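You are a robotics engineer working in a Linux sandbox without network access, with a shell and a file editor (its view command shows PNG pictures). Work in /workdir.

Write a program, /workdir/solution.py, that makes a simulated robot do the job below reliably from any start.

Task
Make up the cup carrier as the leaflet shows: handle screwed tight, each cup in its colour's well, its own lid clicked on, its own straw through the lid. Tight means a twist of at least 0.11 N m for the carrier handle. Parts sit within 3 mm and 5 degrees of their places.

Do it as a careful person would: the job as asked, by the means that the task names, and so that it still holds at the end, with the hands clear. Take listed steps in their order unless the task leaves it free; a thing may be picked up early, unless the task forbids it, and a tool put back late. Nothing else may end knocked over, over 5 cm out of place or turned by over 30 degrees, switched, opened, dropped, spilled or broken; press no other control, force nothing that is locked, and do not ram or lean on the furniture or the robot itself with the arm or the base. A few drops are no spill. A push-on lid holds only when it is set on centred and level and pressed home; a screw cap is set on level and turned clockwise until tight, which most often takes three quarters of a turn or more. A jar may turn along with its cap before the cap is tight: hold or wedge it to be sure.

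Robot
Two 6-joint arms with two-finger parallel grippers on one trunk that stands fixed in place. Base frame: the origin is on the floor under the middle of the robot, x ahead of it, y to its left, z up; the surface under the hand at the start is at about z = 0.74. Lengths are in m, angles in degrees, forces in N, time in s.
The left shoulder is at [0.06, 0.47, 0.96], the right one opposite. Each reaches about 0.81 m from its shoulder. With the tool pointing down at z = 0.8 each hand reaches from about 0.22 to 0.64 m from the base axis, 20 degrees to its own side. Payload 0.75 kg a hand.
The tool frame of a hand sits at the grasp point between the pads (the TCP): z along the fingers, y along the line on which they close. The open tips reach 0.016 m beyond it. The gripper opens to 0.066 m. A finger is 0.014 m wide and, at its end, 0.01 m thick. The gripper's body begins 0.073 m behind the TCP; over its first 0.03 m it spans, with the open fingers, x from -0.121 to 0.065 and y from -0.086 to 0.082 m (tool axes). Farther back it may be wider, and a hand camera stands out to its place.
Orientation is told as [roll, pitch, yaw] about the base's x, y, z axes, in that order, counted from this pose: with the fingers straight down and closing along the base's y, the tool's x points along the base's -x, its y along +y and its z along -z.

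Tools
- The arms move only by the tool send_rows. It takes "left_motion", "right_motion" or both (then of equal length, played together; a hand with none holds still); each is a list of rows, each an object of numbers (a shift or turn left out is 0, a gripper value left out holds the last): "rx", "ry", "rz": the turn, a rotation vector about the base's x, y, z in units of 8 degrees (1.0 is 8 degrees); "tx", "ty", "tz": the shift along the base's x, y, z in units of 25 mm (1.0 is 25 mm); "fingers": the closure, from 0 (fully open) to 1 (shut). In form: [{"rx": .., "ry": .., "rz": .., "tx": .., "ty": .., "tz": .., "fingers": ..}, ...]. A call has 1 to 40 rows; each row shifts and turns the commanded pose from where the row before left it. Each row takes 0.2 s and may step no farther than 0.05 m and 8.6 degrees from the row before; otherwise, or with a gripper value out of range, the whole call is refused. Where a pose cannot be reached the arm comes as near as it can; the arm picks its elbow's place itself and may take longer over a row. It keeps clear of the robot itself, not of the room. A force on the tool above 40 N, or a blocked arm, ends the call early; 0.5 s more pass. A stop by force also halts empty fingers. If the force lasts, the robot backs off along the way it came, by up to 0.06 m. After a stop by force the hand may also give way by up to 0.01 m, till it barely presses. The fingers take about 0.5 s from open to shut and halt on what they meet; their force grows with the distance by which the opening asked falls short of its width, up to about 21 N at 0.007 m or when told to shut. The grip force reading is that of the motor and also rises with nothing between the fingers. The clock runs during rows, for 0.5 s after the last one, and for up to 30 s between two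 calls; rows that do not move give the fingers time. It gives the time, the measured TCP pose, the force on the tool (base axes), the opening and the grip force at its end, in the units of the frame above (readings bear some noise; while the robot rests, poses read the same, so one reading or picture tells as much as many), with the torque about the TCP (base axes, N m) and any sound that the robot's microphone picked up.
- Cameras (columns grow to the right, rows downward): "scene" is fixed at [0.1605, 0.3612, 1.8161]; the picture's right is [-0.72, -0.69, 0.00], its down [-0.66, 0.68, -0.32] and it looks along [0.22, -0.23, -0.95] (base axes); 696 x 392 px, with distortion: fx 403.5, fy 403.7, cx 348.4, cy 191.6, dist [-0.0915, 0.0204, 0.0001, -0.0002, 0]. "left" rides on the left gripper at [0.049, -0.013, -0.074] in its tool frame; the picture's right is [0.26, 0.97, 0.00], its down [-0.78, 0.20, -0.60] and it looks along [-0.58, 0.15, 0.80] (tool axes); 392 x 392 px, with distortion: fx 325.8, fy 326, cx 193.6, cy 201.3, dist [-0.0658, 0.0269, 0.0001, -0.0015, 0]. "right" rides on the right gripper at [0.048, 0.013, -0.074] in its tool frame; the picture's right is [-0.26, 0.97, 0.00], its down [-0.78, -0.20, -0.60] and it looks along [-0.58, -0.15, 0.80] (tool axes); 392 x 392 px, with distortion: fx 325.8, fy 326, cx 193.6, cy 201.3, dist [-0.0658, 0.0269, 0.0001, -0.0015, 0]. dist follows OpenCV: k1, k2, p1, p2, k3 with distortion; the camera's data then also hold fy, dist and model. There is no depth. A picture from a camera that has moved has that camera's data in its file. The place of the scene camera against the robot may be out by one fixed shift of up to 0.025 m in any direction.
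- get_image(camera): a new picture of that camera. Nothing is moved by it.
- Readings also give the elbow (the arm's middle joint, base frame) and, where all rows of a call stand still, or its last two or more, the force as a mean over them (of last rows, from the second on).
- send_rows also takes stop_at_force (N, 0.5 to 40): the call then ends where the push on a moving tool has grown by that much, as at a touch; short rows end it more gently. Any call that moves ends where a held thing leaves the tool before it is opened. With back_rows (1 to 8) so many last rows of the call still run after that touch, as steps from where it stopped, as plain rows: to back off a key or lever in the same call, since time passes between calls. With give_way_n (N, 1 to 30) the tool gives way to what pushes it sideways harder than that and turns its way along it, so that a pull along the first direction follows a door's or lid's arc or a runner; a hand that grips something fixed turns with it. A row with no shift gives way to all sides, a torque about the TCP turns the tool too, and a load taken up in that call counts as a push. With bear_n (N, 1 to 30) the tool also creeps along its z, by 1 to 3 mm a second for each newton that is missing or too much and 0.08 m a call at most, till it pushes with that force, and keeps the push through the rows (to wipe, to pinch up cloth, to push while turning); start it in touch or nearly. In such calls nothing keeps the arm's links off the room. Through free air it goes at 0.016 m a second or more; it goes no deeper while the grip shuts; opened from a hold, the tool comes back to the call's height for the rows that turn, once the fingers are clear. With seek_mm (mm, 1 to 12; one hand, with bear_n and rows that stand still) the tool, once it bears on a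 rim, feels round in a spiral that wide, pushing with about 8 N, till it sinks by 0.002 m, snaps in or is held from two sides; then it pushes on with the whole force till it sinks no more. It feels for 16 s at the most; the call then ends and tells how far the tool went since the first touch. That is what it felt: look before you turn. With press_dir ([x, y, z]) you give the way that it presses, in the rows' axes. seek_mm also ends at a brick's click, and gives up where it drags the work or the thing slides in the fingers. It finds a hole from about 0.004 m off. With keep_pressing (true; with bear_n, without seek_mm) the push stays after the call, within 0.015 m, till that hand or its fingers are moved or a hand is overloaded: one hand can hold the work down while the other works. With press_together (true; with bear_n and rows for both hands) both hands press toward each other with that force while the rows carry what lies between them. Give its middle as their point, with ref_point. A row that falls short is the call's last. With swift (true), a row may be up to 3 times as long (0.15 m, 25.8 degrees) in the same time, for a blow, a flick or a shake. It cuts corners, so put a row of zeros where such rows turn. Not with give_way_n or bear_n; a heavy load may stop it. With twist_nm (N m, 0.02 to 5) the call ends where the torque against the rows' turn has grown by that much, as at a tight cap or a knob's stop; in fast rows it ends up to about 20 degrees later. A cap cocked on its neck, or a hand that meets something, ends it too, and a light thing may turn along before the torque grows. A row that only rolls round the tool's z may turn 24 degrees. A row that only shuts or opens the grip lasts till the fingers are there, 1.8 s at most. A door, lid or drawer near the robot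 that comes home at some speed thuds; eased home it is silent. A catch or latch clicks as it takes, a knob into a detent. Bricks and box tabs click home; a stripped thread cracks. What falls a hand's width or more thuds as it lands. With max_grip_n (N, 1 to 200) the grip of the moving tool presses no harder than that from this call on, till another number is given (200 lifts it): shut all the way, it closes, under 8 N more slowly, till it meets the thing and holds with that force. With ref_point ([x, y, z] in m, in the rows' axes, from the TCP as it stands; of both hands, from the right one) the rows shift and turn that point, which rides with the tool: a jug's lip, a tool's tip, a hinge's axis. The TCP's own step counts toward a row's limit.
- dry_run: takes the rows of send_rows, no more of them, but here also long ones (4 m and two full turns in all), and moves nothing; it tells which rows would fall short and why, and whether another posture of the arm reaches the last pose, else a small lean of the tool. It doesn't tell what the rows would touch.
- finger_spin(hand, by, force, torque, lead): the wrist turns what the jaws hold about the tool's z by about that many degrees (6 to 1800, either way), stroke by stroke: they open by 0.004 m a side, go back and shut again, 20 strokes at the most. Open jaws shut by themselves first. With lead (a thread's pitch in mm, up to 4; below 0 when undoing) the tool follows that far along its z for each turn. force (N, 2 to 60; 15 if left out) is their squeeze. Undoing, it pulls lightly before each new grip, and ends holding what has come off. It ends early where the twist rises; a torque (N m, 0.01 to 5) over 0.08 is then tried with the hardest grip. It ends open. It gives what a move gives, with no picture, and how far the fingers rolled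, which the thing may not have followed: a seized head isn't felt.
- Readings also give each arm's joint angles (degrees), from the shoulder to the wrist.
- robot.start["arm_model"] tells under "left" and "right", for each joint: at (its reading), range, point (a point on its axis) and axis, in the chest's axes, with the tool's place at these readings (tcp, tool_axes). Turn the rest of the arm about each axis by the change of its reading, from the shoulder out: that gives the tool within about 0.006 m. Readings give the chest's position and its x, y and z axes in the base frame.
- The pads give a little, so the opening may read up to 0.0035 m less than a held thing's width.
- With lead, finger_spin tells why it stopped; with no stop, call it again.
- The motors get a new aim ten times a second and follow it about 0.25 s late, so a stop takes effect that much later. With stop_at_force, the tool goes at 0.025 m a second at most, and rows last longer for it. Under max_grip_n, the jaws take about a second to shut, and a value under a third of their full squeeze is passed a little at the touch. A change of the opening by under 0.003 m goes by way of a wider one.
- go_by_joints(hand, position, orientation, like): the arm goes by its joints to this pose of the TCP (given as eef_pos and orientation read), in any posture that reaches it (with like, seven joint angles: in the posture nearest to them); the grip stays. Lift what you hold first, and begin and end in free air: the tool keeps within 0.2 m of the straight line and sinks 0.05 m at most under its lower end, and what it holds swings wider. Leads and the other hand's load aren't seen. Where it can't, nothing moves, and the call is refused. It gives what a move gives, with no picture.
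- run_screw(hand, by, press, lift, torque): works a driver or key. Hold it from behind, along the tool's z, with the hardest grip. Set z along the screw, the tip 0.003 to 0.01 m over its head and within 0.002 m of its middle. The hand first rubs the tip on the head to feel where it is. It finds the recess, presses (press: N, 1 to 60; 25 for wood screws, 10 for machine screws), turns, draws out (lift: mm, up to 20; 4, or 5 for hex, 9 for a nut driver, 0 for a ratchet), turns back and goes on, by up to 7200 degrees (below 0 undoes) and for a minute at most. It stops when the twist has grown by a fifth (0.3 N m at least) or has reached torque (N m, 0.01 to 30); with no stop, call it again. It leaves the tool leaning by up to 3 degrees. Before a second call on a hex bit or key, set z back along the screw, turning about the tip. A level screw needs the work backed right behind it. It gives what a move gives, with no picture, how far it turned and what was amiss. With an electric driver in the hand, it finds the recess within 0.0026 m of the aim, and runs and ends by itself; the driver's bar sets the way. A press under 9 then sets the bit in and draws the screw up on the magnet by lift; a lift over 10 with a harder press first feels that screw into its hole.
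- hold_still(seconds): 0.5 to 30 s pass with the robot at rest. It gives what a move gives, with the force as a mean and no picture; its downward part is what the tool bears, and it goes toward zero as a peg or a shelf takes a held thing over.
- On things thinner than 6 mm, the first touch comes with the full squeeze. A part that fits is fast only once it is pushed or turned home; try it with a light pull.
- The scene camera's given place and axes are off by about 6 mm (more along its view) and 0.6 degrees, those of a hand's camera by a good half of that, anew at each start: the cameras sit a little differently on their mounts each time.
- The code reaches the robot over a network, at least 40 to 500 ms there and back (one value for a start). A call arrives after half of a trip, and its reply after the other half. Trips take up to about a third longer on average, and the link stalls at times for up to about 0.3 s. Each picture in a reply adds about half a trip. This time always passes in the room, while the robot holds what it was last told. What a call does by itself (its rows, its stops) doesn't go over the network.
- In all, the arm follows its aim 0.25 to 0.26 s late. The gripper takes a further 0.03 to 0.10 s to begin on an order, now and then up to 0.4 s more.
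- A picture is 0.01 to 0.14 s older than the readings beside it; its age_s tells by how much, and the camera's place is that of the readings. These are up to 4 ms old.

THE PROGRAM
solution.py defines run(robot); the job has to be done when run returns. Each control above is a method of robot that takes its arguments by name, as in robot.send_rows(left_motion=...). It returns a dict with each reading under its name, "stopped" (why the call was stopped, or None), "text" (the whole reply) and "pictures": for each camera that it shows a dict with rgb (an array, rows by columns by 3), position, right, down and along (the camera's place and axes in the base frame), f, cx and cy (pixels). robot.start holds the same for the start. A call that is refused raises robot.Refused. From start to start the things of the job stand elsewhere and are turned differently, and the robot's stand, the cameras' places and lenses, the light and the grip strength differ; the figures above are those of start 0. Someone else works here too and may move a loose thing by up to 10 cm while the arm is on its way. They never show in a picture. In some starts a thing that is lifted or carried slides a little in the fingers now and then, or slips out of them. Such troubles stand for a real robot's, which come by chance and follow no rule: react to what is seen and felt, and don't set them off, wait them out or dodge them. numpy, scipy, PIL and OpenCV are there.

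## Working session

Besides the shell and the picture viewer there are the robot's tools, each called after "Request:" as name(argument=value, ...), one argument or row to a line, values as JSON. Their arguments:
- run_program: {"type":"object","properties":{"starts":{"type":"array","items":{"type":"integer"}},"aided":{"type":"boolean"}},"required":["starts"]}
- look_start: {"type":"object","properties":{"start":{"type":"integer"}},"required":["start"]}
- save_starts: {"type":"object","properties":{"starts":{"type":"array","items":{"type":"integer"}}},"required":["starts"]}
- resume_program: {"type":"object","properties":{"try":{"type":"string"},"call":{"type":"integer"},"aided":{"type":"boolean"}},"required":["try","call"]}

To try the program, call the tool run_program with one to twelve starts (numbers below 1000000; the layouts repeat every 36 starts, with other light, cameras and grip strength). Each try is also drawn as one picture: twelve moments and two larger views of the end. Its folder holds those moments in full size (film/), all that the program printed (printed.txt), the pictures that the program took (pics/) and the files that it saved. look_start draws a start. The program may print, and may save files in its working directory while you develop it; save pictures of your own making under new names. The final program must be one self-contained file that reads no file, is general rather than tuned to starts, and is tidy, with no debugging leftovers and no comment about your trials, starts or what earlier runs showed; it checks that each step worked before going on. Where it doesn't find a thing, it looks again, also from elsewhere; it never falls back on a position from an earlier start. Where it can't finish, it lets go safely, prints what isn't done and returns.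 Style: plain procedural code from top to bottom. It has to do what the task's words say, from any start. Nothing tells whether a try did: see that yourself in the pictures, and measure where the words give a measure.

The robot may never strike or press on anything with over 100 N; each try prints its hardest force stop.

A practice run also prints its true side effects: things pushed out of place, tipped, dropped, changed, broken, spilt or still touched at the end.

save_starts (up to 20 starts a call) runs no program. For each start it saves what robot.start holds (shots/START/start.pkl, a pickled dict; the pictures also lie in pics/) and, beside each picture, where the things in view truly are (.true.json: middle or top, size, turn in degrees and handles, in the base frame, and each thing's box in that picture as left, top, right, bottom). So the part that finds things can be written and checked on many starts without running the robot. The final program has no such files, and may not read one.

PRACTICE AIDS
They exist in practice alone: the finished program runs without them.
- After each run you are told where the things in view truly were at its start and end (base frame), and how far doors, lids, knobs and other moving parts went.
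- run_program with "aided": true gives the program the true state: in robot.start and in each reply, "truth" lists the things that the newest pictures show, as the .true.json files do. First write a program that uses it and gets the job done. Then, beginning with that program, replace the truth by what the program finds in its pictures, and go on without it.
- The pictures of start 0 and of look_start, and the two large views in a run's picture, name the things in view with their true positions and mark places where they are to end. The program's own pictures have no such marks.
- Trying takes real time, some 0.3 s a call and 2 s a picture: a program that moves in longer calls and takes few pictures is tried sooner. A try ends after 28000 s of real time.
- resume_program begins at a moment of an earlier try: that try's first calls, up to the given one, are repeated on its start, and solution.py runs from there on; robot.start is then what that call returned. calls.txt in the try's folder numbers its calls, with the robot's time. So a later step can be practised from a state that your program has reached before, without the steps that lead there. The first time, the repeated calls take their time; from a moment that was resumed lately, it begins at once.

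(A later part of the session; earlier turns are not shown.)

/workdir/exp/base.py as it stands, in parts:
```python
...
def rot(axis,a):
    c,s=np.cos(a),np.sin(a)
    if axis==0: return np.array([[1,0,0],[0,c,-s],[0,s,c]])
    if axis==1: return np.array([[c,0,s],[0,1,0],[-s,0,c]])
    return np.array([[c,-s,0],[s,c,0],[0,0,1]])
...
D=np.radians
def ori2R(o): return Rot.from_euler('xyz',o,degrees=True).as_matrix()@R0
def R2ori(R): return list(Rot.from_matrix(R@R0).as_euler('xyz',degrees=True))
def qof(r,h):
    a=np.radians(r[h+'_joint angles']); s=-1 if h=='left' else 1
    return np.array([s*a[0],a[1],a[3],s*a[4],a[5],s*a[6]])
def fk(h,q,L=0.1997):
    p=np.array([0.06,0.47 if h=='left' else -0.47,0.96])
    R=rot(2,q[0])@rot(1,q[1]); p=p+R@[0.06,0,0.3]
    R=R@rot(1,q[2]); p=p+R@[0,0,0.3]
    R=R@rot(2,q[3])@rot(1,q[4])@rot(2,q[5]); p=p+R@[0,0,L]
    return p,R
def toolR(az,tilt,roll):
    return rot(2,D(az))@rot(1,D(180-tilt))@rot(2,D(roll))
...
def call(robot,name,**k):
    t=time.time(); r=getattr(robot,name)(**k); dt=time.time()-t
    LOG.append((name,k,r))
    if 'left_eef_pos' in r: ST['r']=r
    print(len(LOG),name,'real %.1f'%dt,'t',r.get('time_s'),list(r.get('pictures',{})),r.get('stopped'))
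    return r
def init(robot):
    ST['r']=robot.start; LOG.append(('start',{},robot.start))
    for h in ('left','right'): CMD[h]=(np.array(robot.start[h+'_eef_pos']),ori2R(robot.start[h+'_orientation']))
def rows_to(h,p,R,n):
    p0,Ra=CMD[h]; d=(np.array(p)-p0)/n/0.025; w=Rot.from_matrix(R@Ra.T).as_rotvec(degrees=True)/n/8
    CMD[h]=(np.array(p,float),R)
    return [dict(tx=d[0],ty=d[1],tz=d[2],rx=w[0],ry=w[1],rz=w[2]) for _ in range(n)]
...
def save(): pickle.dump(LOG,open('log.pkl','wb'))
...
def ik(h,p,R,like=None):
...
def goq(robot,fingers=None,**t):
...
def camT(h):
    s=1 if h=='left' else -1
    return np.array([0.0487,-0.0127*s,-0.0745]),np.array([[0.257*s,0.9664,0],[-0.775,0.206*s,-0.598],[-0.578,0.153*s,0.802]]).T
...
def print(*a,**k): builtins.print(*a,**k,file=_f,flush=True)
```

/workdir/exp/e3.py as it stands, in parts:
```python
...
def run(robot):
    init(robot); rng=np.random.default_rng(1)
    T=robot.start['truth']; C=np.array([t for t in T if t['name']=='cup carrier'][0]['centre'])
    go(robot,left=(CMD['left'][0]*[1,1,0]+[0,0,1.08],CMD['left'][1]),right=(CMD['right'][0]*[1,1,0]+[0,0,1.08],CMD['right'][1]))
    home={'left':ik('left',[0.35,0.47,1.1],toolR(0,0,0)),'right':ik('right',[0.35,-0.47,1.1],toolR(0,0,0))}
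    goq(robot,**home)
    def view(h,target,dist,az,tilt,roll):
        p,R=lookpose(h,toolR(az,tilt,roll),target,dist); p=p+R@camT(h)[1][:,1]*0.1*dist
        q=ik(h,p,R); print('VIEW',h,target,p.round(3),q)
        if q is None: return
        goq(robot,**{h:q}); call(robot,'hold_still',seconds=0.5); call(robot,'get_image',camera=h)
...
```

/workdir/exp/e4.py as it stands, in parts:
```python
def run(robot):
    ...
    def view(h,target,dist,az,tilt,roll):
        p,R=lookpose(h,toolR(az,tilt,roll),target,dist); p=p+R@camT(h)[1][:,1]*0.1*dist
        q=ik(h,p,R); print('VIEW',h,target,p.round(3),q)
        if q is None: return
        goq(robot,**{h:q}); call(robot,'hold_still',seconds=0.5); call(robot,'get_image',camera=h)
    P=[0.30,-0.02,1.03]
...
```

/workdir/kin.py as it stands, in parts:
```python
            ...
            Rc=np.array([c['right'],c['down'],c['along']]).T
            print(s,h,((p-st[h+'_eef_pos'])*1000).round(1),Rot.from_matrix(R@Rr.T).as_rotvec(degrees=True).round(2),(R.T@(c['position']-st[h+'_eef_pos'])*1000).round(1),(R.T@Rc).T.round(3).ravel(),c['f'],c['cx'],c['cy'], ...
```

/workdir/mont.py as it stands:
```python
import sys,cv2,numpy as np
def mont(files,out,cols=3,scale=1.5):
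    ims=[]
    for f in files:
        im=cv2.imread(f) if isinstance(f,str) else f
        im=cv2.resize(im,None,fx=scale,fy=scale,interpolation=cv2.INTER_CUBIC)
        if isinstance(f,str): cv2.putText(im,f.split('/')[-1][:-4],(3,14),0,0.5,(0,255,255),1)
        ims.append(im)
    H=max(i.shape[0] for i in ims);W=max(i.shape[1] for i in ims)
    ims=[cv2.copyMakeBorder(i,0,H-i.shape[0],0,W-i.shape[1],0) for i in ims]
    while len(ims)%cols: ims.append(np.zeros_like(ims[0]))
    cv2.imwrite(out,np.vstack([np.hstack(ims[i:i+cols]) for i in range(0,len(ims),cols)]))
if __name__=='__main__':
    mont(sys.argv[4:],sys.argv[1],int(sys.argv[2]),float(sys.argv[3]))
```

View /workdir/v/a.png

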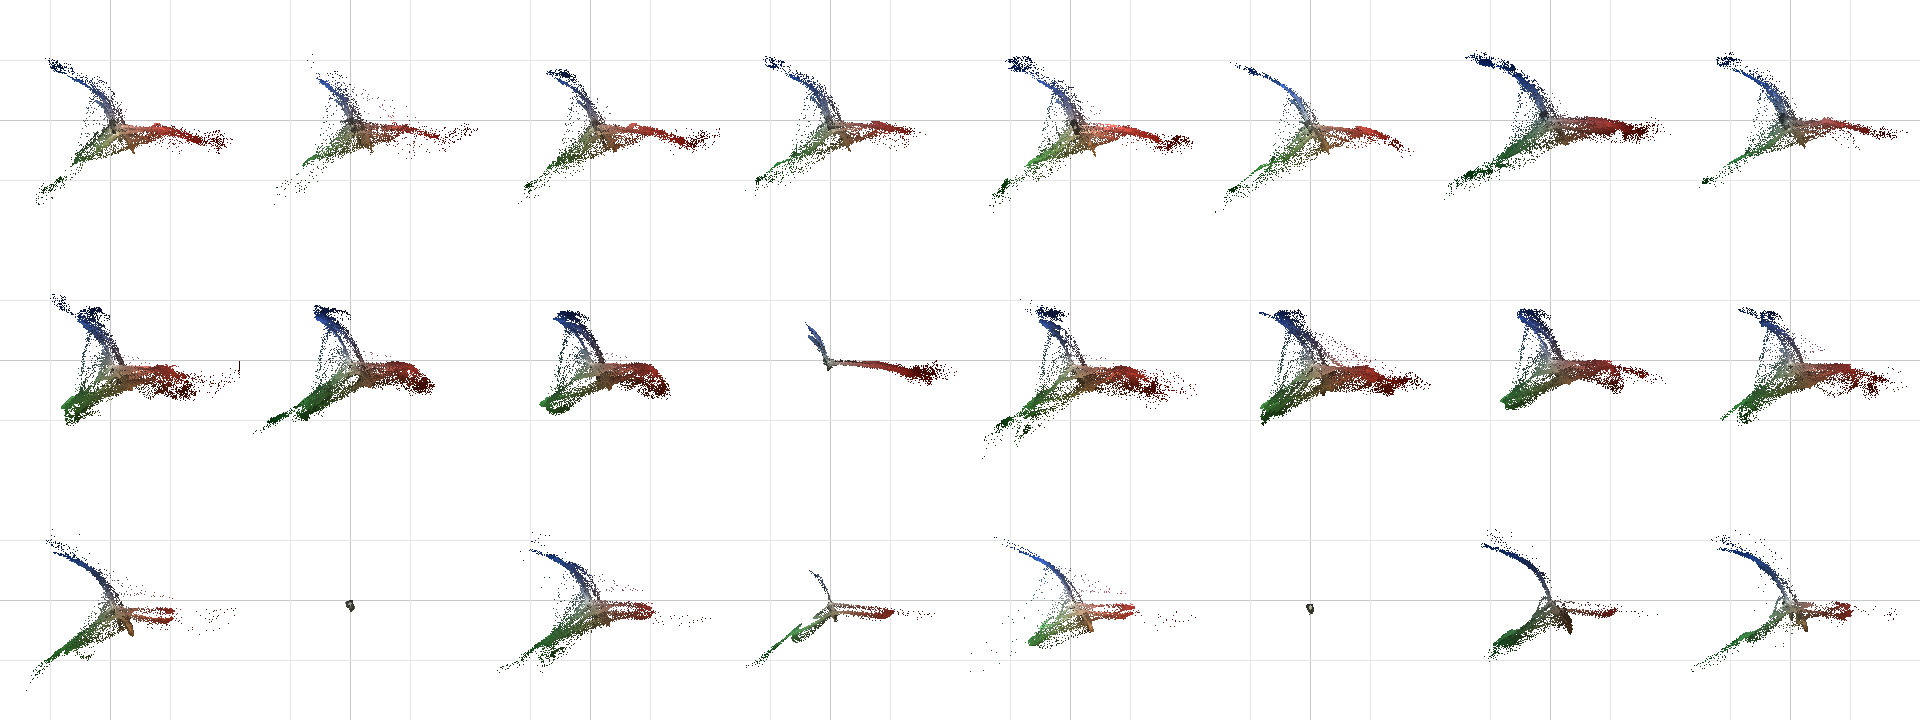

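```bash
cd /workdir; mkdir -p dev; cat > dev/vis0.py <<'E'
import numpy as np, cv2, pickle, json, sys
from scipy.spatial.transform import Rotation as Rot
sys.path.insert(0,'/workdir')
exec(open('/workdir/exp/base.py').read())
RED,GREEN,BLUE,WOOD,DARK=1,2,3,4,5
def white(rgb):
    px=cv2.resize(rgb,None,fx=.25,fy=.25,interpolation=cv2.INTER_AREA).reshape(-1,3).astype(np.float32)
    px=px[px.max(1)>50]; c=np.log(px[:,[0,2]]/px[:,1:2].clip(1)+1e-3)
    c=c[(np.abs(c[:,0])<.25)&(np.abs(c[:,1]+.05)<.25)]
    m=np.array([np.median(c[:,0]),np.percentile(c[:,1],70)])
    for _ in range(5): m=np.median(c[np.linalg.norm(c-m,axis=1)<.06],0)
    return np.exp([-m[0],0,-m[1]]).astype(np.float32)
def prepare(shot,gain):
    rgb=shot['rgb'].astype(np.float32)*gain
    s=cv2.GaussianBlur(rgb,(0,0),.6)+4
    u=np.log(s[...,0]/s[...,1]); v=np.log(s[...,2]/s[...,1])
    lab=np.zeros(u.shape,np.uint8)
    lab[s.max(2)<42]=DARK
    lab[(u>.17)&(v<-.12)]=WOOD
    lab[(u>.25)&(v>-.33*u-.02)]=RED
    lab[(u<-.17)&(v<-.1)]=GREEN
    lab[(v>.22)&(u<.1)]=BLUE
    return dict(rgb=rgb,lab=lab,f=np.array([shot['f'],shot['fy']]),c=np.array([shot['cx'],shot['cy']]),dist=np.array(shot['dist']))
def pix(pic,P):
    x=P[...,:2]/P[...,2:]; k1,k2,p1,p2,_=pic['dist']; r=(x*x).sum(-1,keepdims=True); a,b=x[...,:1],x[...,1:]
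    return (x*(1+r*(k1+k2*r))+np.concatenate([2*p1*a*b+p2*(r+2*a*a),p1*(r+2*b*b)+2*p2*a*b],-1))*pic['f']+pic['c']
def frame(R,p):
    T=np.eye(4); T[:3,:3]=R; T[:3,3]=p; return T
def inv(T): return frame(T[:3,:3].T,-T[:3,:3].T@T[:3,3])
def put(T,P): return P@T[:3,:3].T+T[:3,3]
def twist(x): return frame(cv2.Rodrigues(np.array(x[3:],float))[0],x[:3])
def camframe(s):
    U,_,V=np.linalg.svd(np.array([s['right'],s['down'],s['along']]).T); return frame(U@V,s['position'])
ANG=np.arange(64)*np.pi/32
def solid(colour,prof,x=0,y=0,n=64,ph=0):
    a=np.arange(n)*2*np.pi/n+ph
    return dict(colour=colour,pts=np.vstack([np.c_[x+r*np.cos(a),y+r*np.sin(a),np.full(n,z)] for z,r in prof]))
def outline(pic,T,parts,step=3):
    hulls=[];out=[]
    for part in parts:
        P=put(T,part['pts']); x=(P[:,:2]/P[:,2:]*pic['f']).astype(np.float32)
        i=cv2.convexHull(x,returnPoints=False)[:,0]; hulls.append((i,x[i]))
    for k,part in enumerate(parts):
        i,x=hulls[k]; e=np.roll(x,-1,0)-x; l=np.linalg.norm(e,axis=1)+1e-9; cum=np.r_[0,np.cumsum(l)]
        s=np.arange(step/2,cum[-1],step); j=np.searchsorted(cum,s)-1; w=((s-cum[j])/l[j])[:,None]
        P=part['pts'][i[j]]*(1-w)+part['pts'][i[(j+1)%len(i)]]*w
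        n=np.c_[e[j,1],-e[j,0]]/l[j,None]
        Q=put(T,P); q=Q[:,:2]/Q[:,2:]*pic['f']; ok=np.ones(len(P),bool)
        for m,(_,y) in enumerate(hulls):
            if m==k or parts[m].get('under'): continue
            f=np.roll(y,-1,0)-y; f/=np.linalg.norm(f,axis=1,keepdims=True)+1e-9; nn=np.c_[f[:,1],-f[:,0]]
            ok&=(q@nn.T-(y*nn).sum(1)).max(1)>2
        out.append((P[ok],n[ok],np.full(ok.sum(),part['colour']),np.full(ok.sum(),k),i[j][ok],i[(j+1)%len(i)][ok],w[ok]))
    return [np.concatenate(a) for a in zip(*out)]
def edges(pic,uv,n,colour,reach):
    t=np.arange(-reach-3,reach+3.01,.5); g=(uv[:,None]+t[None,:,None]*n[:,None]).astype(np.float32)
    c=cv2.remap(pic['rgb'],g[...,0],g[...,1],cv2.INTER_CUBIC); lab=cv2.remap(pic['lab'],g[...,0],g[...,1],cv2.INTER_NEAREST,borderValue=DARK)
    m=len(t)-12; sl=lambda a,o:a[:,6+o:6+o+m]
    mine=(lab==colour[:,None])*1.; dark=(lab==DARK)*1.
    side=(sl(mine,-2)+sl(mine,-3)+sl(mine,-4)-sl(mine,3)-sl(mine,4)-sl(mine,5))/3
    free=colour[:,None]==0
    side=np.where(free,1,side)
    grad=np.linalg.norm(c[:,2:]-c[:,:-2],axis=2); grad=np.pad(grad,((0,0),(1,1)))
    peak=(sl(grad,0)>=sl(grad,-1))&(sl(grad,0)>sl(grad,1))
    score=peak*(side>.5)*(sl(dark,5)*sl(dark,6)==0)*side*np.sqrt(sl(grad,0))*np.exp(-.5*(t[6:-6]/reach)**2)
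    b=score.argmax(1); r=np.arange(len(b)); g0,g1,g2=grad[r,b+5],grad[r,b+6],grad[r,b+7]
    off=t[b+6]+.25*(g0-g2)/np.minimum(g0-2*g1+g2,-1e-6)
    return uv+n*off[:,None],(score[r,b]>0)&(g1>4)
def jac(pic,T,P,n):
    Q=put(T,P); a=n*pic['f']/Q[:,2:]; d=np.c_[a,-(a*Q[:,:2]).sum(1)/Q[:,2]]@T[:3,:3]
    return np.c_[d,np.cross(P,d)]
def track(pic,T,parts,reaches=(10,6,4,2.5,2.5),prior=1/np.array([.02,.02,.02,.1,.1,.1])):
    for reach in reaches:
        o=outline(pic,T,parts); P,n,col=o[:3]
        e,ok=edges(pic,pix(pic,put(T,P)),n,col,reach); P,n,e=P[ok],n[ok],e[ok]
        for it in range(3):
            r=((pix(pic,put(T,P))-e)*n).sum(1); J=jac(pic,T,P,n); w=1/(1+(r/max(.4,reach/(4+4*it)))**2)
            T=T@twist(-np.linalg.solve(J.T@(J*w[:,None])+np.diag(prior**2),J.T@(w*r)))
    return T,dict(P=P,n=n,e=e,r=r,w=w,share=ok.mean(),ids=[a[ok] for a in o[3:]])
def coarse(pic,T,parts,reach=50):
    H,W=pic['lab'].shape; tot=0
    for colour in {p['colour'] for p in parts}-{0}:
        m=np.zeros((H,W),np.uint8)
        for p in parts:
            if p['colour']==colour: cv2.fillConvexPoly(m,cv2.convexHull(pix(pic,put(T,p['pts'])).round().astype(np.int32)),1)
        t=m*1.6-.6*cv2.dilate(m,np.ones((9,9),np.uint8))
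        tot=tot+cv2.matchTemplate(cv2.copyMakeBorder((pic['lab']==colour).astype(np.float32),*[reach]*4,0),t.astype(np.float32),cv2.TM_CCORR)/np.sqrt(m.sum()+1)
    dy,dx=np.array(np.unravel_index(tot.argmax(),tot.shape))-reach
    c=T[:3,3]/T[2,3]; d=c+[dx/pic['f'][0],dy/pic['f'][1],0]
    w=np.cross(c,d)/np.linalg.norm(c)/np.linalg.norm(d)
    return twist(np.r_[0,0,0,w])@T
def draw(pic,T,parts,fit=None,s=3):
    im=cv2.resize(pic['rgb'].clip(0,255).astype(np.uint8)[:,:,::-1],None,fx=s,fy=s,interpolation=cv2.INTER_CUBIC)
    for u in pix(pic,put(T,outline(pic,T,parts)[0])): cv2.circle(im,tuple(((u+.5)*s-.5).round().astype(int)),1,(0,255,255),-1)
    if fit:
        for u in fit['e']: cv2.circle(im,tuple(((u+.5)*s-.5).round().astype(int)),1,(255,0,255),-1)
    return im
def carrier(g):
    th,ro,top=g[:3]
    d=solid(WOOD,[(0,.097),(th,.097)]); d['under']=1
    return [d]+[solid(c,[(th,ro),(top,ro)],*g[3+2*i:5+2*i]) for i,c in enumerate((RED,GREEN,BLUE))]
def shots(log):
    last=None
    for name,k,r in log:
        if 'left_eef_pos' in r: last=r
        if name=='get_image': yield k['camera'],r['pictures'][k['camera']],last
E
cat > dev/t1.py <<'E'
from vis0 import *
from mont import mont
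from scipy.optimize import least_squares
g=np.array([.016,.0275,.046,-.054,-.031,.054,-.031,0,.062])
data=[]
for run in ['005_start7','005_start26']:
    log=pickle.load(open(f'/workdir/runs/{run}/log.pkl','rb')); st=log[0][2]
    t=[t for t in st['truth'] if t['name']=='cup carrier'][0]
    W=frame(rot(2,D(t['yaw'])),t['centre'][:2]+[.74])
    gain={c:white(st['pictures'][c]['rgb']) for c in st['pictures']}; print(gain)
    for c,s,r in shots(log):
        if c=='scene': continue
        pic=prepare(s,gain[c]); T=inv(camframe(s))@W
        T=coarse(pic,T,carrier(g)); T,fit=track(pic,T,carrier(g))
        data.append(dict(run=run,c=c,pic=pic,T=T,fit=fit,r=r,W=W,cam=camframe(s)))
for rnd in range(4):
    def res(d,x,gg):
        parts=carrier(gg); k,i0,i1,w=d['fit']['ids']; A=np.array([p['pts'] for p in parts]); P=A[k,i0]*(1-w)+A[k,i1]*w
        return ((pix(d['pic'],put(d['T']@twist(x),P))-d['fit']['e'])*d['fit']['n']).sum(1)*np.sqrt(d['fit']['w'])
    H=np.zeros((9,9));b=np.zeros(9)
    for d in data:
        r0=res(d,np.zeros(6),g)
        Jx=np.array([(res(d,e*1e-5,g)-r0)/1e-5 for e in np.eye(6)]).T; Jg=np.array([(res(d,np.zeros(6),g+e*1e-5)-r0)/1e-5 for e in np.eye(9)]).T
        Q,_=np.linalg.qr(Jx); Jg-=Q@(Q.T@Jg); H+=Jg.T@Jg; b+=Jg.T@r0
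    H[7,7]+=1e12
    g=g-np.linalg.solve(H+np.eye(9)*1e3,b)
    for d in data: d['T'],d['fit']=track(d['pic'],d['T'],carrier(g),(5,3,2.5))
    print((g*1000).round(2),np.mean([np.median(np.abs(d['fit']['r'])) for d in data]),np.mean([d['fit']['share'] for d in data]))
print(np.hypot(g[3::2],g[4::2]),np.degrees(np.arctan2(g[4::2],g[3::2])))
pal=np.array([[200,200,200],[0,0,255],[0,200,0],[255,0,0],[0,120,200],[0,0,0]],np.uint8)
mont([draw(d['pic'],d['T'],carrier(g),d['fit'])[90:800,200:950] for d in (data[3],data[40])]+[cv2.resize(pal[d['pic']['lab']],None,fx=1.8,fy=1.8) for d in (data[3],data[40])],'/workdir/v/a.png',2,1)
pickle.dump([{k:v for k,v in d.items() if k!='pic'}|{'J':jac(d['pic'],d['T'],d['fit']['P'],d['fit']['n'])} for d in data],open('/workdir/dev/cal1.pkl','wb'))
E
cd dev; time python3 t1.py
```

```text
{'scene': array([0.9030299, 1.       , 1.1313716], dtype=float32), 'right': array([1.007992, 1.      , 1.067824], dtype=float32), 'left': array([0.98578215, 1.        , 1.0675614 ], dtype=float32)}
{'scene': array([1.0665305, 1.       , 0.9904709], dtype=float32), 'right': array([1.0090817, 1.       , 1.0275146], dtype=float32), 'left': array([0.99900097, 1.        , 1.0193679 ], dtype=float32)}
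[ 13.94  28.09  45.04 -54.31 -30.92  54.12 -31.12  -0.    62.19] 0.36040259281458387 0.9236009652555871
[ 12.42  28.46  44.33 -54.32 -30.86  54.11 -31.14  -0.    62.34] 0.2785682818714864 0.9293077464622038
[ 11.17  28.69  43.67 -54.14 -30.93  54.13 -31.12  -0.    62.43] 0.19577585426129185 0.9319081777542064
[ 10.68  28.82  43.29 -54.03 -31.03  54.17 -31.07  -0.    62.48] 0.16822173461977963 0.9317020514952348
[0.06230906 0.06244542 0.06247946] [-150.12847137  -29.83863222   90.00000158]
real	0m18.857s
user	0m17.759s
sys	0m1.122s
```

View /workdir/v/a.png

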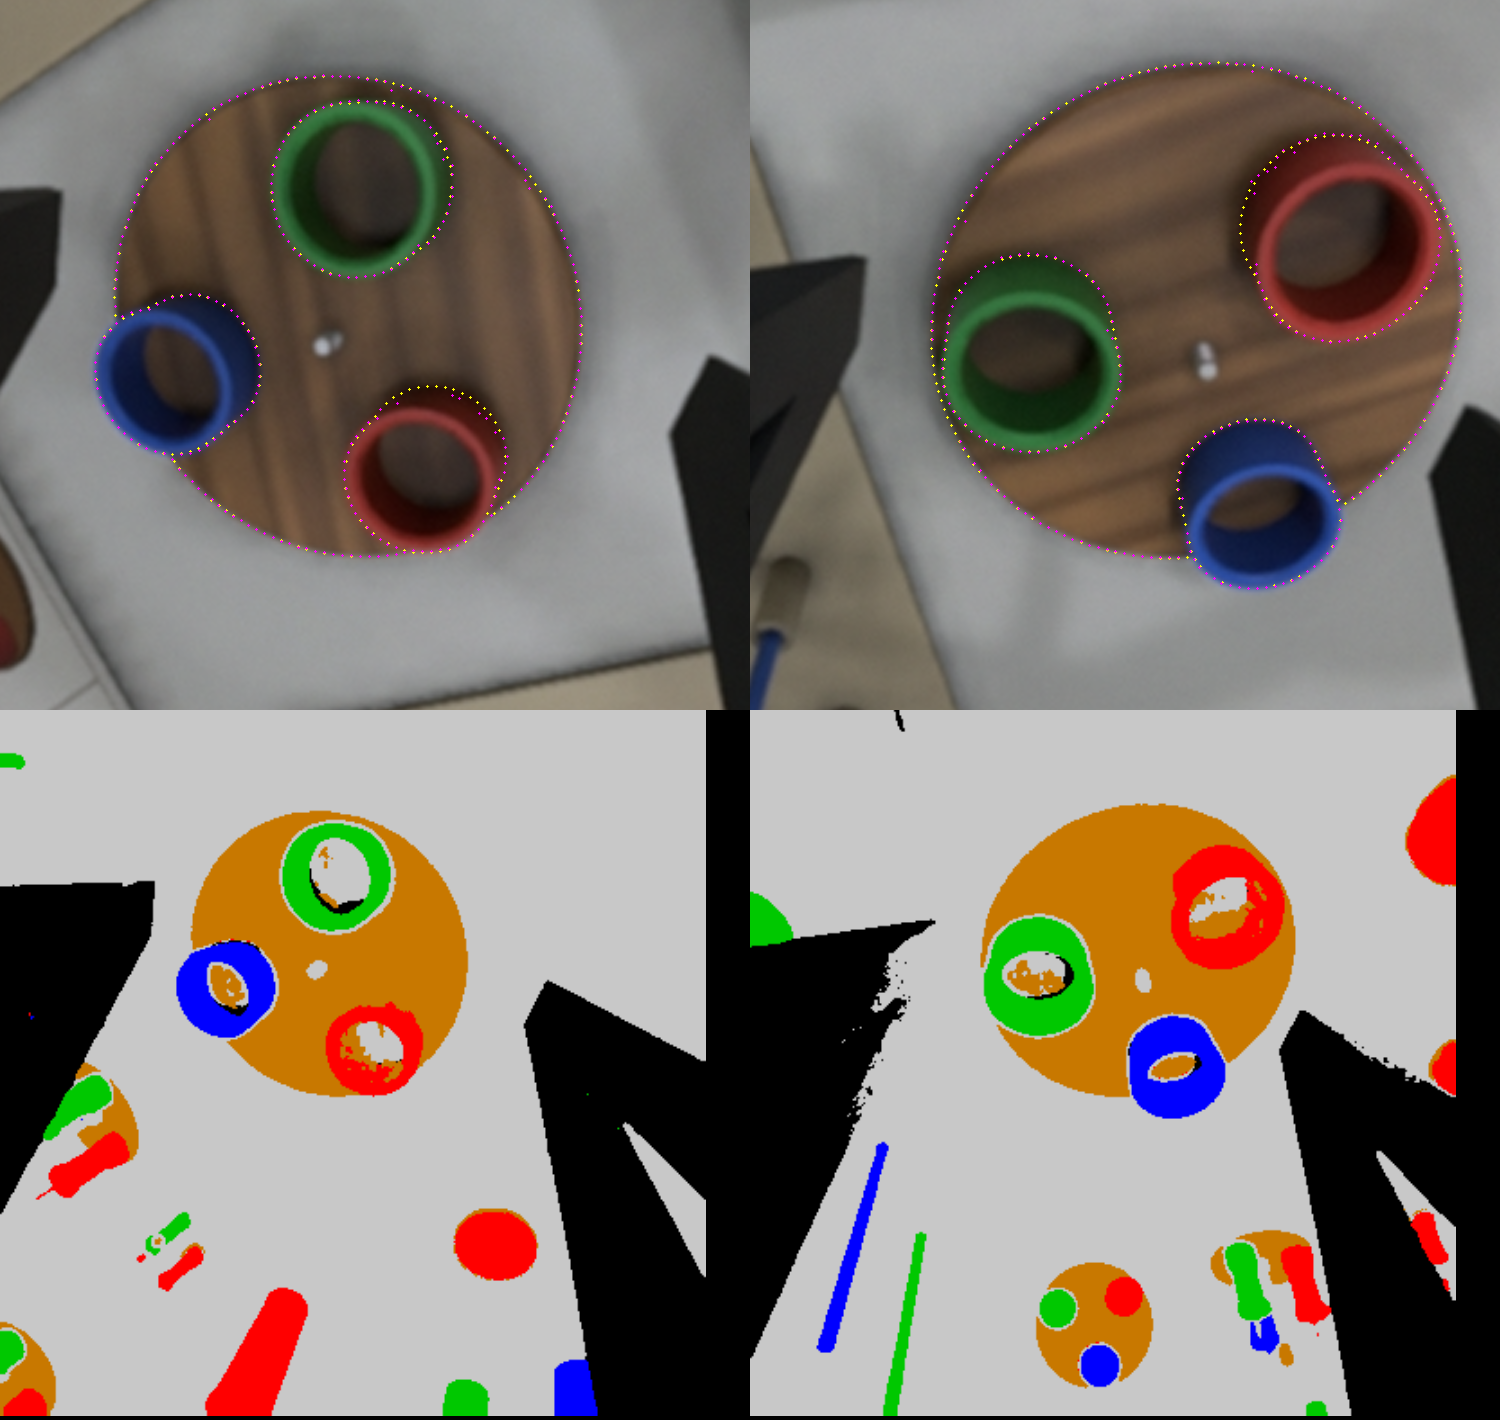

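```bash
cd /workdir/dev; cat > t2.py <<'E'
from vis0 import *
from scipy.optimize import least_squares
np.set_printoptions(linewidth=200,suppress=True)
data=pickle.load(open('cal1.pkl','rb'))
def chain(h,q):
    p=np.array([0.06,0.47 if h=='left' else -0.47,0.96]); P=[];A=[]
    R=rot(2,q[0]); P.append(p);A.append(R[:,2]); R=R@rot(1,q[1]); P.append(p);A.append(R[:,1]); p=p+R@[0.06,0,0.3]
    R=R@rot(1,q[2]); P.append(p);A.append(R[:,1]); p=p+R@[0,0,0.3]
    R=R@rot(2,q[3]); P.append(p);A.append(R[:,2]); R=R@rot(1,q[4]); P.append(p);A.append(R[:,1]); R=R@rot(2,q[5]); P.append(p);A.append(R[:,2])
    return np.array(P),np.array(A),p+R@[0,0,.1997],R
def gravity(h,q):
    P,A,p,R=chain(h,q)
    M=[(1,0.8,P[1]+.67*(P[2]-P[1])),(2,0.32,P[2]+.35*(P[3]-P[2])),(3,.41,P[2]+.83*(P[3]-P[2])),(4,.115,P[4]+R[:,2]*.046),(5,.55,p+R@[-.012,0,-.1])]
    return np.array([sum(A[j]@np.cross(c-P[j],[0,0,-9.81*m]) for k,m,c in M if k>=j) for j in range(6)])
def motor(h,r,q):
    P,A,p,R=chain(h,q); return np.array([A[j]@(np.cross(p-P[j],r[h+'_contact_force'])+r[h+'_torque']) for j in range(6)])
def log6(T): return np.r_[T[:3,3],cv2.Rodrigues(T[:3,:3])[0][:,0]]
if __name__=='__main__':
  for run in ['005_start7','005_start26']:
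    for h in ['left','right']:
        ds=[d for d in data if d['run']==run and d['c']==h]
        for d in ds:
            d['q']=qof(d['r'],h); d['g']=gravity(h,d['q']); d['m']=motor(h,d['r'],d['q'])
            J=d['J']*np.sqrt(d['fit']['w'])[:,None]; d['S']=np.linalg.cholesky(J.T@J).T/0.6
        print(run,h)
        E=np.array([log6(inv(d['cam'])@d['W']@inv(d['T'])) for d in ds]); print(' raw mm/deg',(E[:,:3].mean(0)*1e3).round(1),(E[:,:3].std(0)*1e3).round(1),np.degrees(E[:,3:].mean(0)).round(2),np.degrees(E[:,3:].std(0)).round(2))
        for mode in ['off','off+grav','off+grav+sign','off+grav+sign+m']:
            def err(x,d):
                q=d['q']+x[:6]
                if 'grav' in mode: q=q+x[6:12]*d['g']
                if 'sign' in mode: q=q+x[21:27]*np.tanh(d['g']/np.array([1,.3,.3,.05,.05,.02]))
                if '+m' in mode: q=q+x[27:33]*np.tanh(d['m']/np.array([.5,1,.5,.1,.1,.05]))
                p,R=fk(h,q); p0,R0_=fk(h,d['q']); cam=frame(R,p)@inv(frame(R0_,p0))@d['cam']@twist(x[12:18])
                W=d['W']@twist(np.r_[x[18:20],0,0,0,x[20]])
                return log6(inv(d['T'])@inv(cam)@W),cam,W
            pr=np.r_[[.05]*6,[.05]*6,[.004]*3,[.007]*3,.0004,.0004,.006,[.02]*6,[.01]*6]
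            s=least_squares(lambda x:np.r_[np.concatenate([d['S']@err(x,d)[0] for d in ds]),x/pr*3],np.zeros(33),loss='soft_l1',f_scale=3,x_scale=pr)
            x=s.x; E=np.array([err(x,d)[0] for d in ds])
            print('  ',mode,'cost %.0f'%s.cost,'rms mm',(E[:,:3].std(0)*1e3).round(2),'deg',np.degrees(E[:,3:].std(0)).round(2),'\n      off',np.degrees(x[:6]).round(2),'grav',np.degrees(x[6:12]).round(2),'mount',(x[12:15]*1e3).round(1),np.degrees(x[15:18]).round(2),'sign',np.degrees(x[21:27]).round(2),'m',np.degrees(x[27:]).round(2))
  print(np.array([d['g'] for d in ds]).round(2)[:5]); print(np.array([d['m'] for d in ds]).round(2))
E
time python3 t2.py
```

```text
005_start7 left
 raw mm/deg [2.4 0.3 2.3] [3.7 2.8 2.4] [-0.35 -0.51  0.7 ] [1.12 0.98 0.78]
   off cost 696 rms mm [0.39 0.4  0.53] deg [0.31 0.4  0.15] 
      off [-0.04  0.54 -0.57  0.69  1.82  0.73] grav [ 0. -0. -0. -0. -0. -0.] mount [0.4 1.3 0.9] [-0.58 -0.21 -0.23] sign [0. 0. 0. 0. 0. 0.] m [0. 0. 0. 0. 0. 0.]
   off+grav cost 465 rms mm [0.31 0.34 0.35] deg [0.4  0.5  0.12] 
      off [ 0.05  0.89 -0.32  0.71  1.89  0.82] grav [ 0.   -0.07 -0.15  0.22  0.58 -0.57] mount [0.6 0.5 2.7] [-0.57 -0.23 -0.18] sign [0. 0. 0. 0. 0. 0.] m [0. 0. 0. 0. 0. 0.]
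   off+grav+sign cost 420 rms mm [0.28 0.31 0.34] deg [0.4  0.49 0.11] 
      off [ 0.05  0.87 -0.81  0.72  1.93  0.83] grav [ 0.   -0.07  0.    0.29  0.03 -0.2 ] mount [1.  0.5 2.4] [-0.59 -0.29 -0.22] sign [-0.    0.13 -0.13 -0.03  0.07 -0.01] m [0. 0. 0. 0. 0. 0.]
   off+grav+sign+m cost 400 rms mm [0.26 0.33 0.35] deg [0.39 0.49 0.12] 
      off [ 0.05  0.85 -0.91  0.71  1.9   0.82] grav [-0.   -0.07  0.05  0.22 -0.05 -0.14] mount [0.7 0.6 2.3] [-0.58 -0.25 -0.21] sign [-0.    0.13 -0.14 -0.02  0.07 -0.03] m [-0.    0.02 -0.01  0.02  0.    0.03]
005_start7 right
 raw mm/deg [-2.4  1.5  2.1] [3.7 4.  1.8] [ 0.13 -1.06  0.21] [0.91 0.84 0.37]
   off cost 206 rms mm [0.15 0.19 0.25] deg [0.26 0.2  0.14] 
      off [ 0.6   0.4  -0.13 -1.54 -0.08  2.01] grav [ 0. -0. -0.  0.  0.  0.] mount [-2.4  1.1 -0.8] [-0.1  -0.04  0.04] sign [0. 0. 0. 0. 0. 0.] m [0. 0. 0. 0. 0. 0.]
   off+grav cost 152 rms mm [0.13 0.17 0.29] deg [0.38 0.22 0.11] 
      off [ 0.66 -0.38 -0.06 -1.62 -0.19  2.08] grav [-0.    0.03  0.08  0.84  0.92  0.2 ] mount [-2.2  0.3  2.6] [ 0.07 -0.01  0.07] sign [0. 0. 0. 0. 0. 0.] m [0. 0. 0. 0. 0. 0.]
   off+grav+sign cost 151 rms mm [0.13 0.17 0.3 ] deg [0.38 0.23 0.11] 
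      off [ 0.66 -0.3   0.08 -1.62 -0.19  2.08] grav [-0.    0.03  0.03  0.82  0.91  0.12] mount [-2.2  0.3  2.5] [ 0.06 -0.02  0.06] sign [-0.   -0.05  0.01  0.    0.01  0.  ] m [0. 0. 0. 0. 0. 0.]
   off+grav+sign+m cost 141 rms mm [0.12 0.15 0.26] deg [0.37 0.21 0.11] 
      off [ 0.63 -0.28 -0.33 -1.59 -0.2   1.92] grav [-0.    0.02  0.18  0.89  0.85  0.67] mount [-2.3  0.4  2.5] [ 0.08 -0.07  0.04] sign [ 0.   -0.04 -0.05 -0.01 -0.03 -0.03] m [-0.01  0.    0.03  0.01 -0.02 -0.1 ]
005_start26 left
 raw mm/deg [-2.4 -5.  -4.5] [4.5 5.  1.4] [-0.69 -0.95  1.56] [0.99 0.75 0.48]
   off cost 546 rms mm [0.34 0.26 0.47] deg [0.42 0.4  0.14] 
      off [-0.3   0.52 -0.16 -0.07 -1.15  1.71] grav [-0.  0. -0. -0.  0.  0.] mount [-4.1 -2.8 -7.5] [-0.34  0.16  0.2 ] sign [0. 0. 0. 0. 0. 0.] m [0. 0. 0. 0. 0. 0.]
   off+grav cost 485 rms mm [0.33 0.3  0.39] deg [0.51 0.45 0.13] 
      off [-0.32  0.24 -0.39 -0.07 -1.14  1.7 ] grav [ 0.   -0.    0.1   0.39  0.25  0.92] mount [-3.9 -3.3 -6. ] [-0.3   0.12  0.18] sign [0. 0. 0. 0. 0. 0.] m [0. 0. 0. 0. 0. 0.]
   off+grav+sign cost 477 rms mm [0.31 0.3  0.4 ] deg [0.5  0.45 0.13] 
      off [-0.33  0.25 -0.65 -0.06 -1.12  1.72] grav [ 0.   -0.01  0.2   0.42 -0.01  0.75] mount [-3.8 -3.5 -6.1] [-0.33  0.11  0.16] sign [-0.    0.04 -0.1  -0.01  0.03 -0.01] m [0. 0. 0. 0. 0. 0.]
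   off+grav+sign+m cost 442 rms mm [0.3  0.26 0.44] deg [0.49 0.45 0.15] 
      off [-0.34  0.18 -0.3  -0.06 -1.18  1.65] grav [ 0.   -0.01  0.1   0.33  0.01  0.99] mount [-3.9 -3.9 -5.9] [-0.39  0.1   0.16] sign [-0.    0.03 -0.05  0.01  0.04 -0.  ] m [-0.02  0.01  0.03 -0.01 -0.03 -0.02]
005_start26 right
 raw mm/deg [10.3 -0.8  0.1] [10.3 12.2  7.5] [ 0.12 -2.99  5.56] [3.61 3.89 1.94]
   off cost 304 rms mm [0.19 0.2  0.4 ] deg [0.34 0.26 0.14] 
      off [-2.33  0.1  -0.06  6.47  0.36  2.83] grav [ 0.  0.  0. -0. -0.  0.] mount [ 0.3 -1.  -2.5] [-0.25 -0.4  -0.18] sign [0. 0. 0. 0. 0. 0.] m [0. 0. 0. 0. 0. 0.]
   off+grav cost 293 rms mm [0.16 0.21 0.42] deg [0.38 0.31 0.14] 
      off [-2.34 -0.39  0.07  6.43  0.36  2.82] grav [0.   0.03 0.03 0.41 0.2  0.05] mount [ 0.3 -1.8 -1.1] [-0.25 -0.39 -0.17] sign [0. 0. 0. 0. 0. 0.] m [0. 0. 0. 0. 0. 0.]
   off+grav+sign cost 285 rms mm [0.15 0.19 0.39] deg [0.37 0.3  0.13] 
      off [-2.33 -0.31  0.16  6.41  0.35  2.97] grav [ 0.    0.03 -0.01  0.32  0.39  0.67] mount [ 0.2 -1.4 -1.5] [-0.2  -0.33 -0.15] sign [ 0.   -0.05  0.03  0.01 -0.04 -0.02] m [0. 0. 0. 0. 0. 0.]
   off+grav+sign+m cost 232 rms mm [0.17 0.23 0.46] deg [0.33 0.32 0.12] 
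      off [-2.31 -0.33  1.67  6.34  0.16  3.5 ] grav [ 0.    0.03 -0.4   0.22  0.42  0.17] mount [-0.  -0.7 -2.9] [-0.21 -0.15 -0.06] sign [-0.   -0.05  0.24 -0.05 -0.06 -0.27] m [ 0.01 -0.09  0.03  0.07 -0.    0.34]
[[ 0.    8.11  3.33  0.09  0.23  0.  ]
 [ 0.    8.19  3.39  0.29  0.17  0.02]
 [ 0.    6.64  3.42  0.23  0.13 -0.02]
 [ 0.    7.01  3.36  0.19  0.07 -0.02]
 [ 0.    8.02  3.22  0.38 -0.05 -0.03]]
[[-0.59  2.43  3.6   0.02  3.33  0.01]
 [-0.29 -0.61 -0.05 -0.02  0.31  0.03]
 [ 1.24  0.38 -2.71 -0.24 -2.18 -0.03]
 [-0.42  1.38  3.27  0.38  2.13 -0.03]
 [-1.57  0.34  1.77  0.24  1.82 -0.02]
 [ 0.14  1.84  0.43 -0.04 -0.56 -0.01]
 [-0.11 -0.15 -2.61 -0.09 -2.57 -0.02]
 [-1.55  1.24 -1.45  0.03 -1.79 -0.03]
 [ 0.61  0.38 -2.52  0.07 -1.4   0.03]
 [ 0.57  0.82  3.34 -0.26  2.85 -0.06]]
real	0m57.831s
user	0m57.923s
sys	0m0.072s
```

```bash
cd /workdir/dev
cat > t3.py <<'E'
from vis0 import *
np.set_printoptions(linewidth=200,suppress=True)
def log6(T): return np.r_[T[:3,3]*1e3,np.degrees(cv2.Rodrigues(T[:3,:3])[0][:,0])]
for run in ['005_start7','005_start26']:
    log=pickle.load(open(f'/workdir/runs/{run}/log.pkl','rb'))
    A=[];B=[];C=[]
    for c,s,r in shots(log):
        if c!='left': continue
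        cam=camframe(s); p,R=fk(c,qof(r,c)); Tq=frame(R,p); Te=frame(ori2R(r[c+'_orientation']),r[c+'_eef_pos'])
        M=frame(camT(c)[1],camT(c)[0])
        A.append(log6(inv(Tq)@cam@inv(M)));B.append(log6(inv(Te)@cam@inv(M)));C.append(np.r_[(p-Te[:3,3])*1e3,log6(inv(Tq)@Te)[3:]])
    for X in (A,B,C): print(np.mean(X,0).round(3),np.std(X,0).round(3))
E
python3 t3.py; cd ..; cat > exp/e5.py <<'E'
def stepq(robot,h,q,n=1,**k):
    r=call(robot,'send_rows',**{h+'_motion':rows_to(h,*fk(h,q),n)},**k); show(h,r,q); return r
def show(h,r,q,tag='Q'):
    m=ik(h,r[h+'_eef_pos'],ori2R(r[h+'_orientation']))
    print(tag,np.degrees(q-m).round(2),np.degrees(m).round(2),r[h+'_contact_force'],r[h+'_torque'])
def run(robot):
    np.set_printoptions(linewidth=200,suppress=True)
    init(robot); h='left'
    p,R=np.array([0.40,0.2,1.0]),toolR(-40,15,0)
    r=call(robot,'go_by_joints',hand=h,position=list(p),orientation=R2ori(R)); CMD[h]=(p,R); q=ik(h,p,R); show(h,r,q,'QJ')
    for s,n in ((1,6),(-1,12),(1,10)):
        for i in range(n):
            q=q+D(0.25)*s*np.array([1,1,-1,1,1,1]); stepq(robot,h,q)
    r=call(robot,'hold_still',seconds=3); show(h,r,q,'QH')
    r=call(robot,'hold_still',seconds=10); show(h,r,q,'QH')
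    r=call(robot,'send_rows',left_motion=[dict(fingers=0.5)]*2); show(h,r,q,'QF')
    r=call(robot,'send_rows',left_motion=[dict(fingers=1)]*2); show(h,r,q,'QF')
    r=call(robot,'send_rows',left_motion=[dict(fingers=1)]*2); show(h,r,q,'QF')
    for s in (1,-1,1,-1):
        q=q+D(4)*s*np.array([1,1,-1,1,1,1]); stepq(robot,h,q,4)
    for s in (1,-1,1,-1):
        q=q+D(4)*s*np.array([1,-1,-1,1,1,1]); stepq(robot,h,q,2)
    q=ik(h,[0.33,0.33,0.80],toolR(-30,0,0)); r=goq(robot,left=q); show(h,r,q,'QG')
    r=call(robot,'send_rows',left_motion=[dict(tz=-0.2)]*16,stop_at_force=8); print('Q',r['stopped'],r['left_eef_pos'],r['left_contact_force'])
    for i in range(2):
        r=call(robot,'send_rows',left_motion=[dict(tz=0)]); print('Q',r['stopped'],r['left_eef_pos'],r['left_contact_force'])
    for i in range(5):
        r=call(robot,'send_rows',left_motion=[dict(tz=-0.2)]); print('Q',r['stopped'],r['left_eef_pos'],r['left_orientation'],r['left_contact_force'])
    for i in range(10):
        r=call(robot,'send_rows',left_motion=[dict(tz=0.2)]); print('Q',r['stopped'],r['left_eef_pos'],r['left_orientation'],r['left_contact_force'])
    save()
E
cat exp/base.py exp/e5.py > solution.py
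```

```text
[ 0.091 -0.4    0.193 -0.01   0.03   0.039] [0.318 0.425 0.316 0.051 0.048 0.045]
[ 0.075 -0.382  0.233 -0.024  0.076  0.096] [0.432 0.339 0.179 0.039 0.041 0.028]
[ 0.229 -0.261 -0.015  0.014 -0.046 -0.057] [0.238 0.241 0.34  0.051 0.039 0.057]
[ 0.16  -0.276  0.019  0.048  0.025  0.003] [0.468 0.702 0.35  0.109 0.105 0.051]
[ 0.228 -0.256  0.09   0.035  0.067  0.014] [0.29  0.319 0.24  0.093 0.095 0.038]
[ 0.377 -0.155 -0.037  0.014 -0.041 -0.012] [0.264 0.264 0.29  0.056 0.049 0.039]
```

Request:
run_program(
  starts=[3],
  aided=true,
)

```text
start 3: the program ran to its end; ended at 74 s after 61 calls; force stops 1, the hardest at 51 N; side effects: none; picture: runs/008_start3/film.png
truly, at the start (base frame, m): cup carrier middle [0.363, 0.138, 0.763], turned 81.0 degrees; juice cup middle [0.53, 0.338, 0.807], turned -89.0 degrees; cup straw middle [0.431, -0.129, 0.835], turned -91.0 degrees; juice cup middle [0.499, 0.463, 0.807], turned -79.0 degrees; cup straw middle [0.521, -0.065, 0.835], turned -91.0 degrees; juice cup middle [0.407, 0.466, 0.807], turned 160.0 degrees; cup straw middle [0.431, -0.059, 0.835], turned -91.0 degrees; carrier handle middle [0.523, 0.171, 0.84], turned 88.0 degrees; cup lid middle [0.284, 0.474, 0.759], turned -102.0 degrees; cup lid middle [0.417, -0.227, 0.759], turned -60.0 degrees; cup lid middle [0.307, -0.057, 0.759], turned 71.0 degrees; lid board middle [0.421, -0.134, 0.764], turned -91.0 degrees; cup board middle [0.43, 0.392, 0.744], turned -89.0 degrees; carrier leaflet middle [0.708, 0.133, 0.873], turned -90.0 degrees
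truly, at the end (base frame, m): cup carrier middle [0.363, 0.138, 0.763], turned 81.0 degrees; juice cup middle [0.529, 0.336, 0.807], turned -89.0 degrees; cup straw middle [0.431, -0.129, 0.835], turned -91.0 degrees; juice cup middle [0.497, 0.46, 0.807], turned -78.0 degrees; cup straw middle [0.521, -0.065, 0.835], turned -91.0 degrees; juice cup middle [0.405, 0.462, 0.807], turned 160.0 degrees; cup straw middle [0.431, -0.059, 0.835], turned -91.0 degrees; carrier handle middle [0.523, 0.171, 0.84], turned 88.0 degrees; cup lid middle [0.282, 0.471, 0.759], turned -100.0 degrees; cup lid middle [0.417, -0.227, 0.759], turned -60.0 degrees; cup lid middle [0.307, -0.057, 0.759], turned 71.0 degrees; cup board middle [0.428, 0.389, 0.744], turned -89.0 degrees; lid board middle [0.421, -0.134, 0.764], turned -91.0 degrees; scrap tray middle [0.485, 0.71, 0.755], turned -90.0 degrees; carrier leaflet middle [0.708, 0.133, 0.873], turned -90.0 degrees
```

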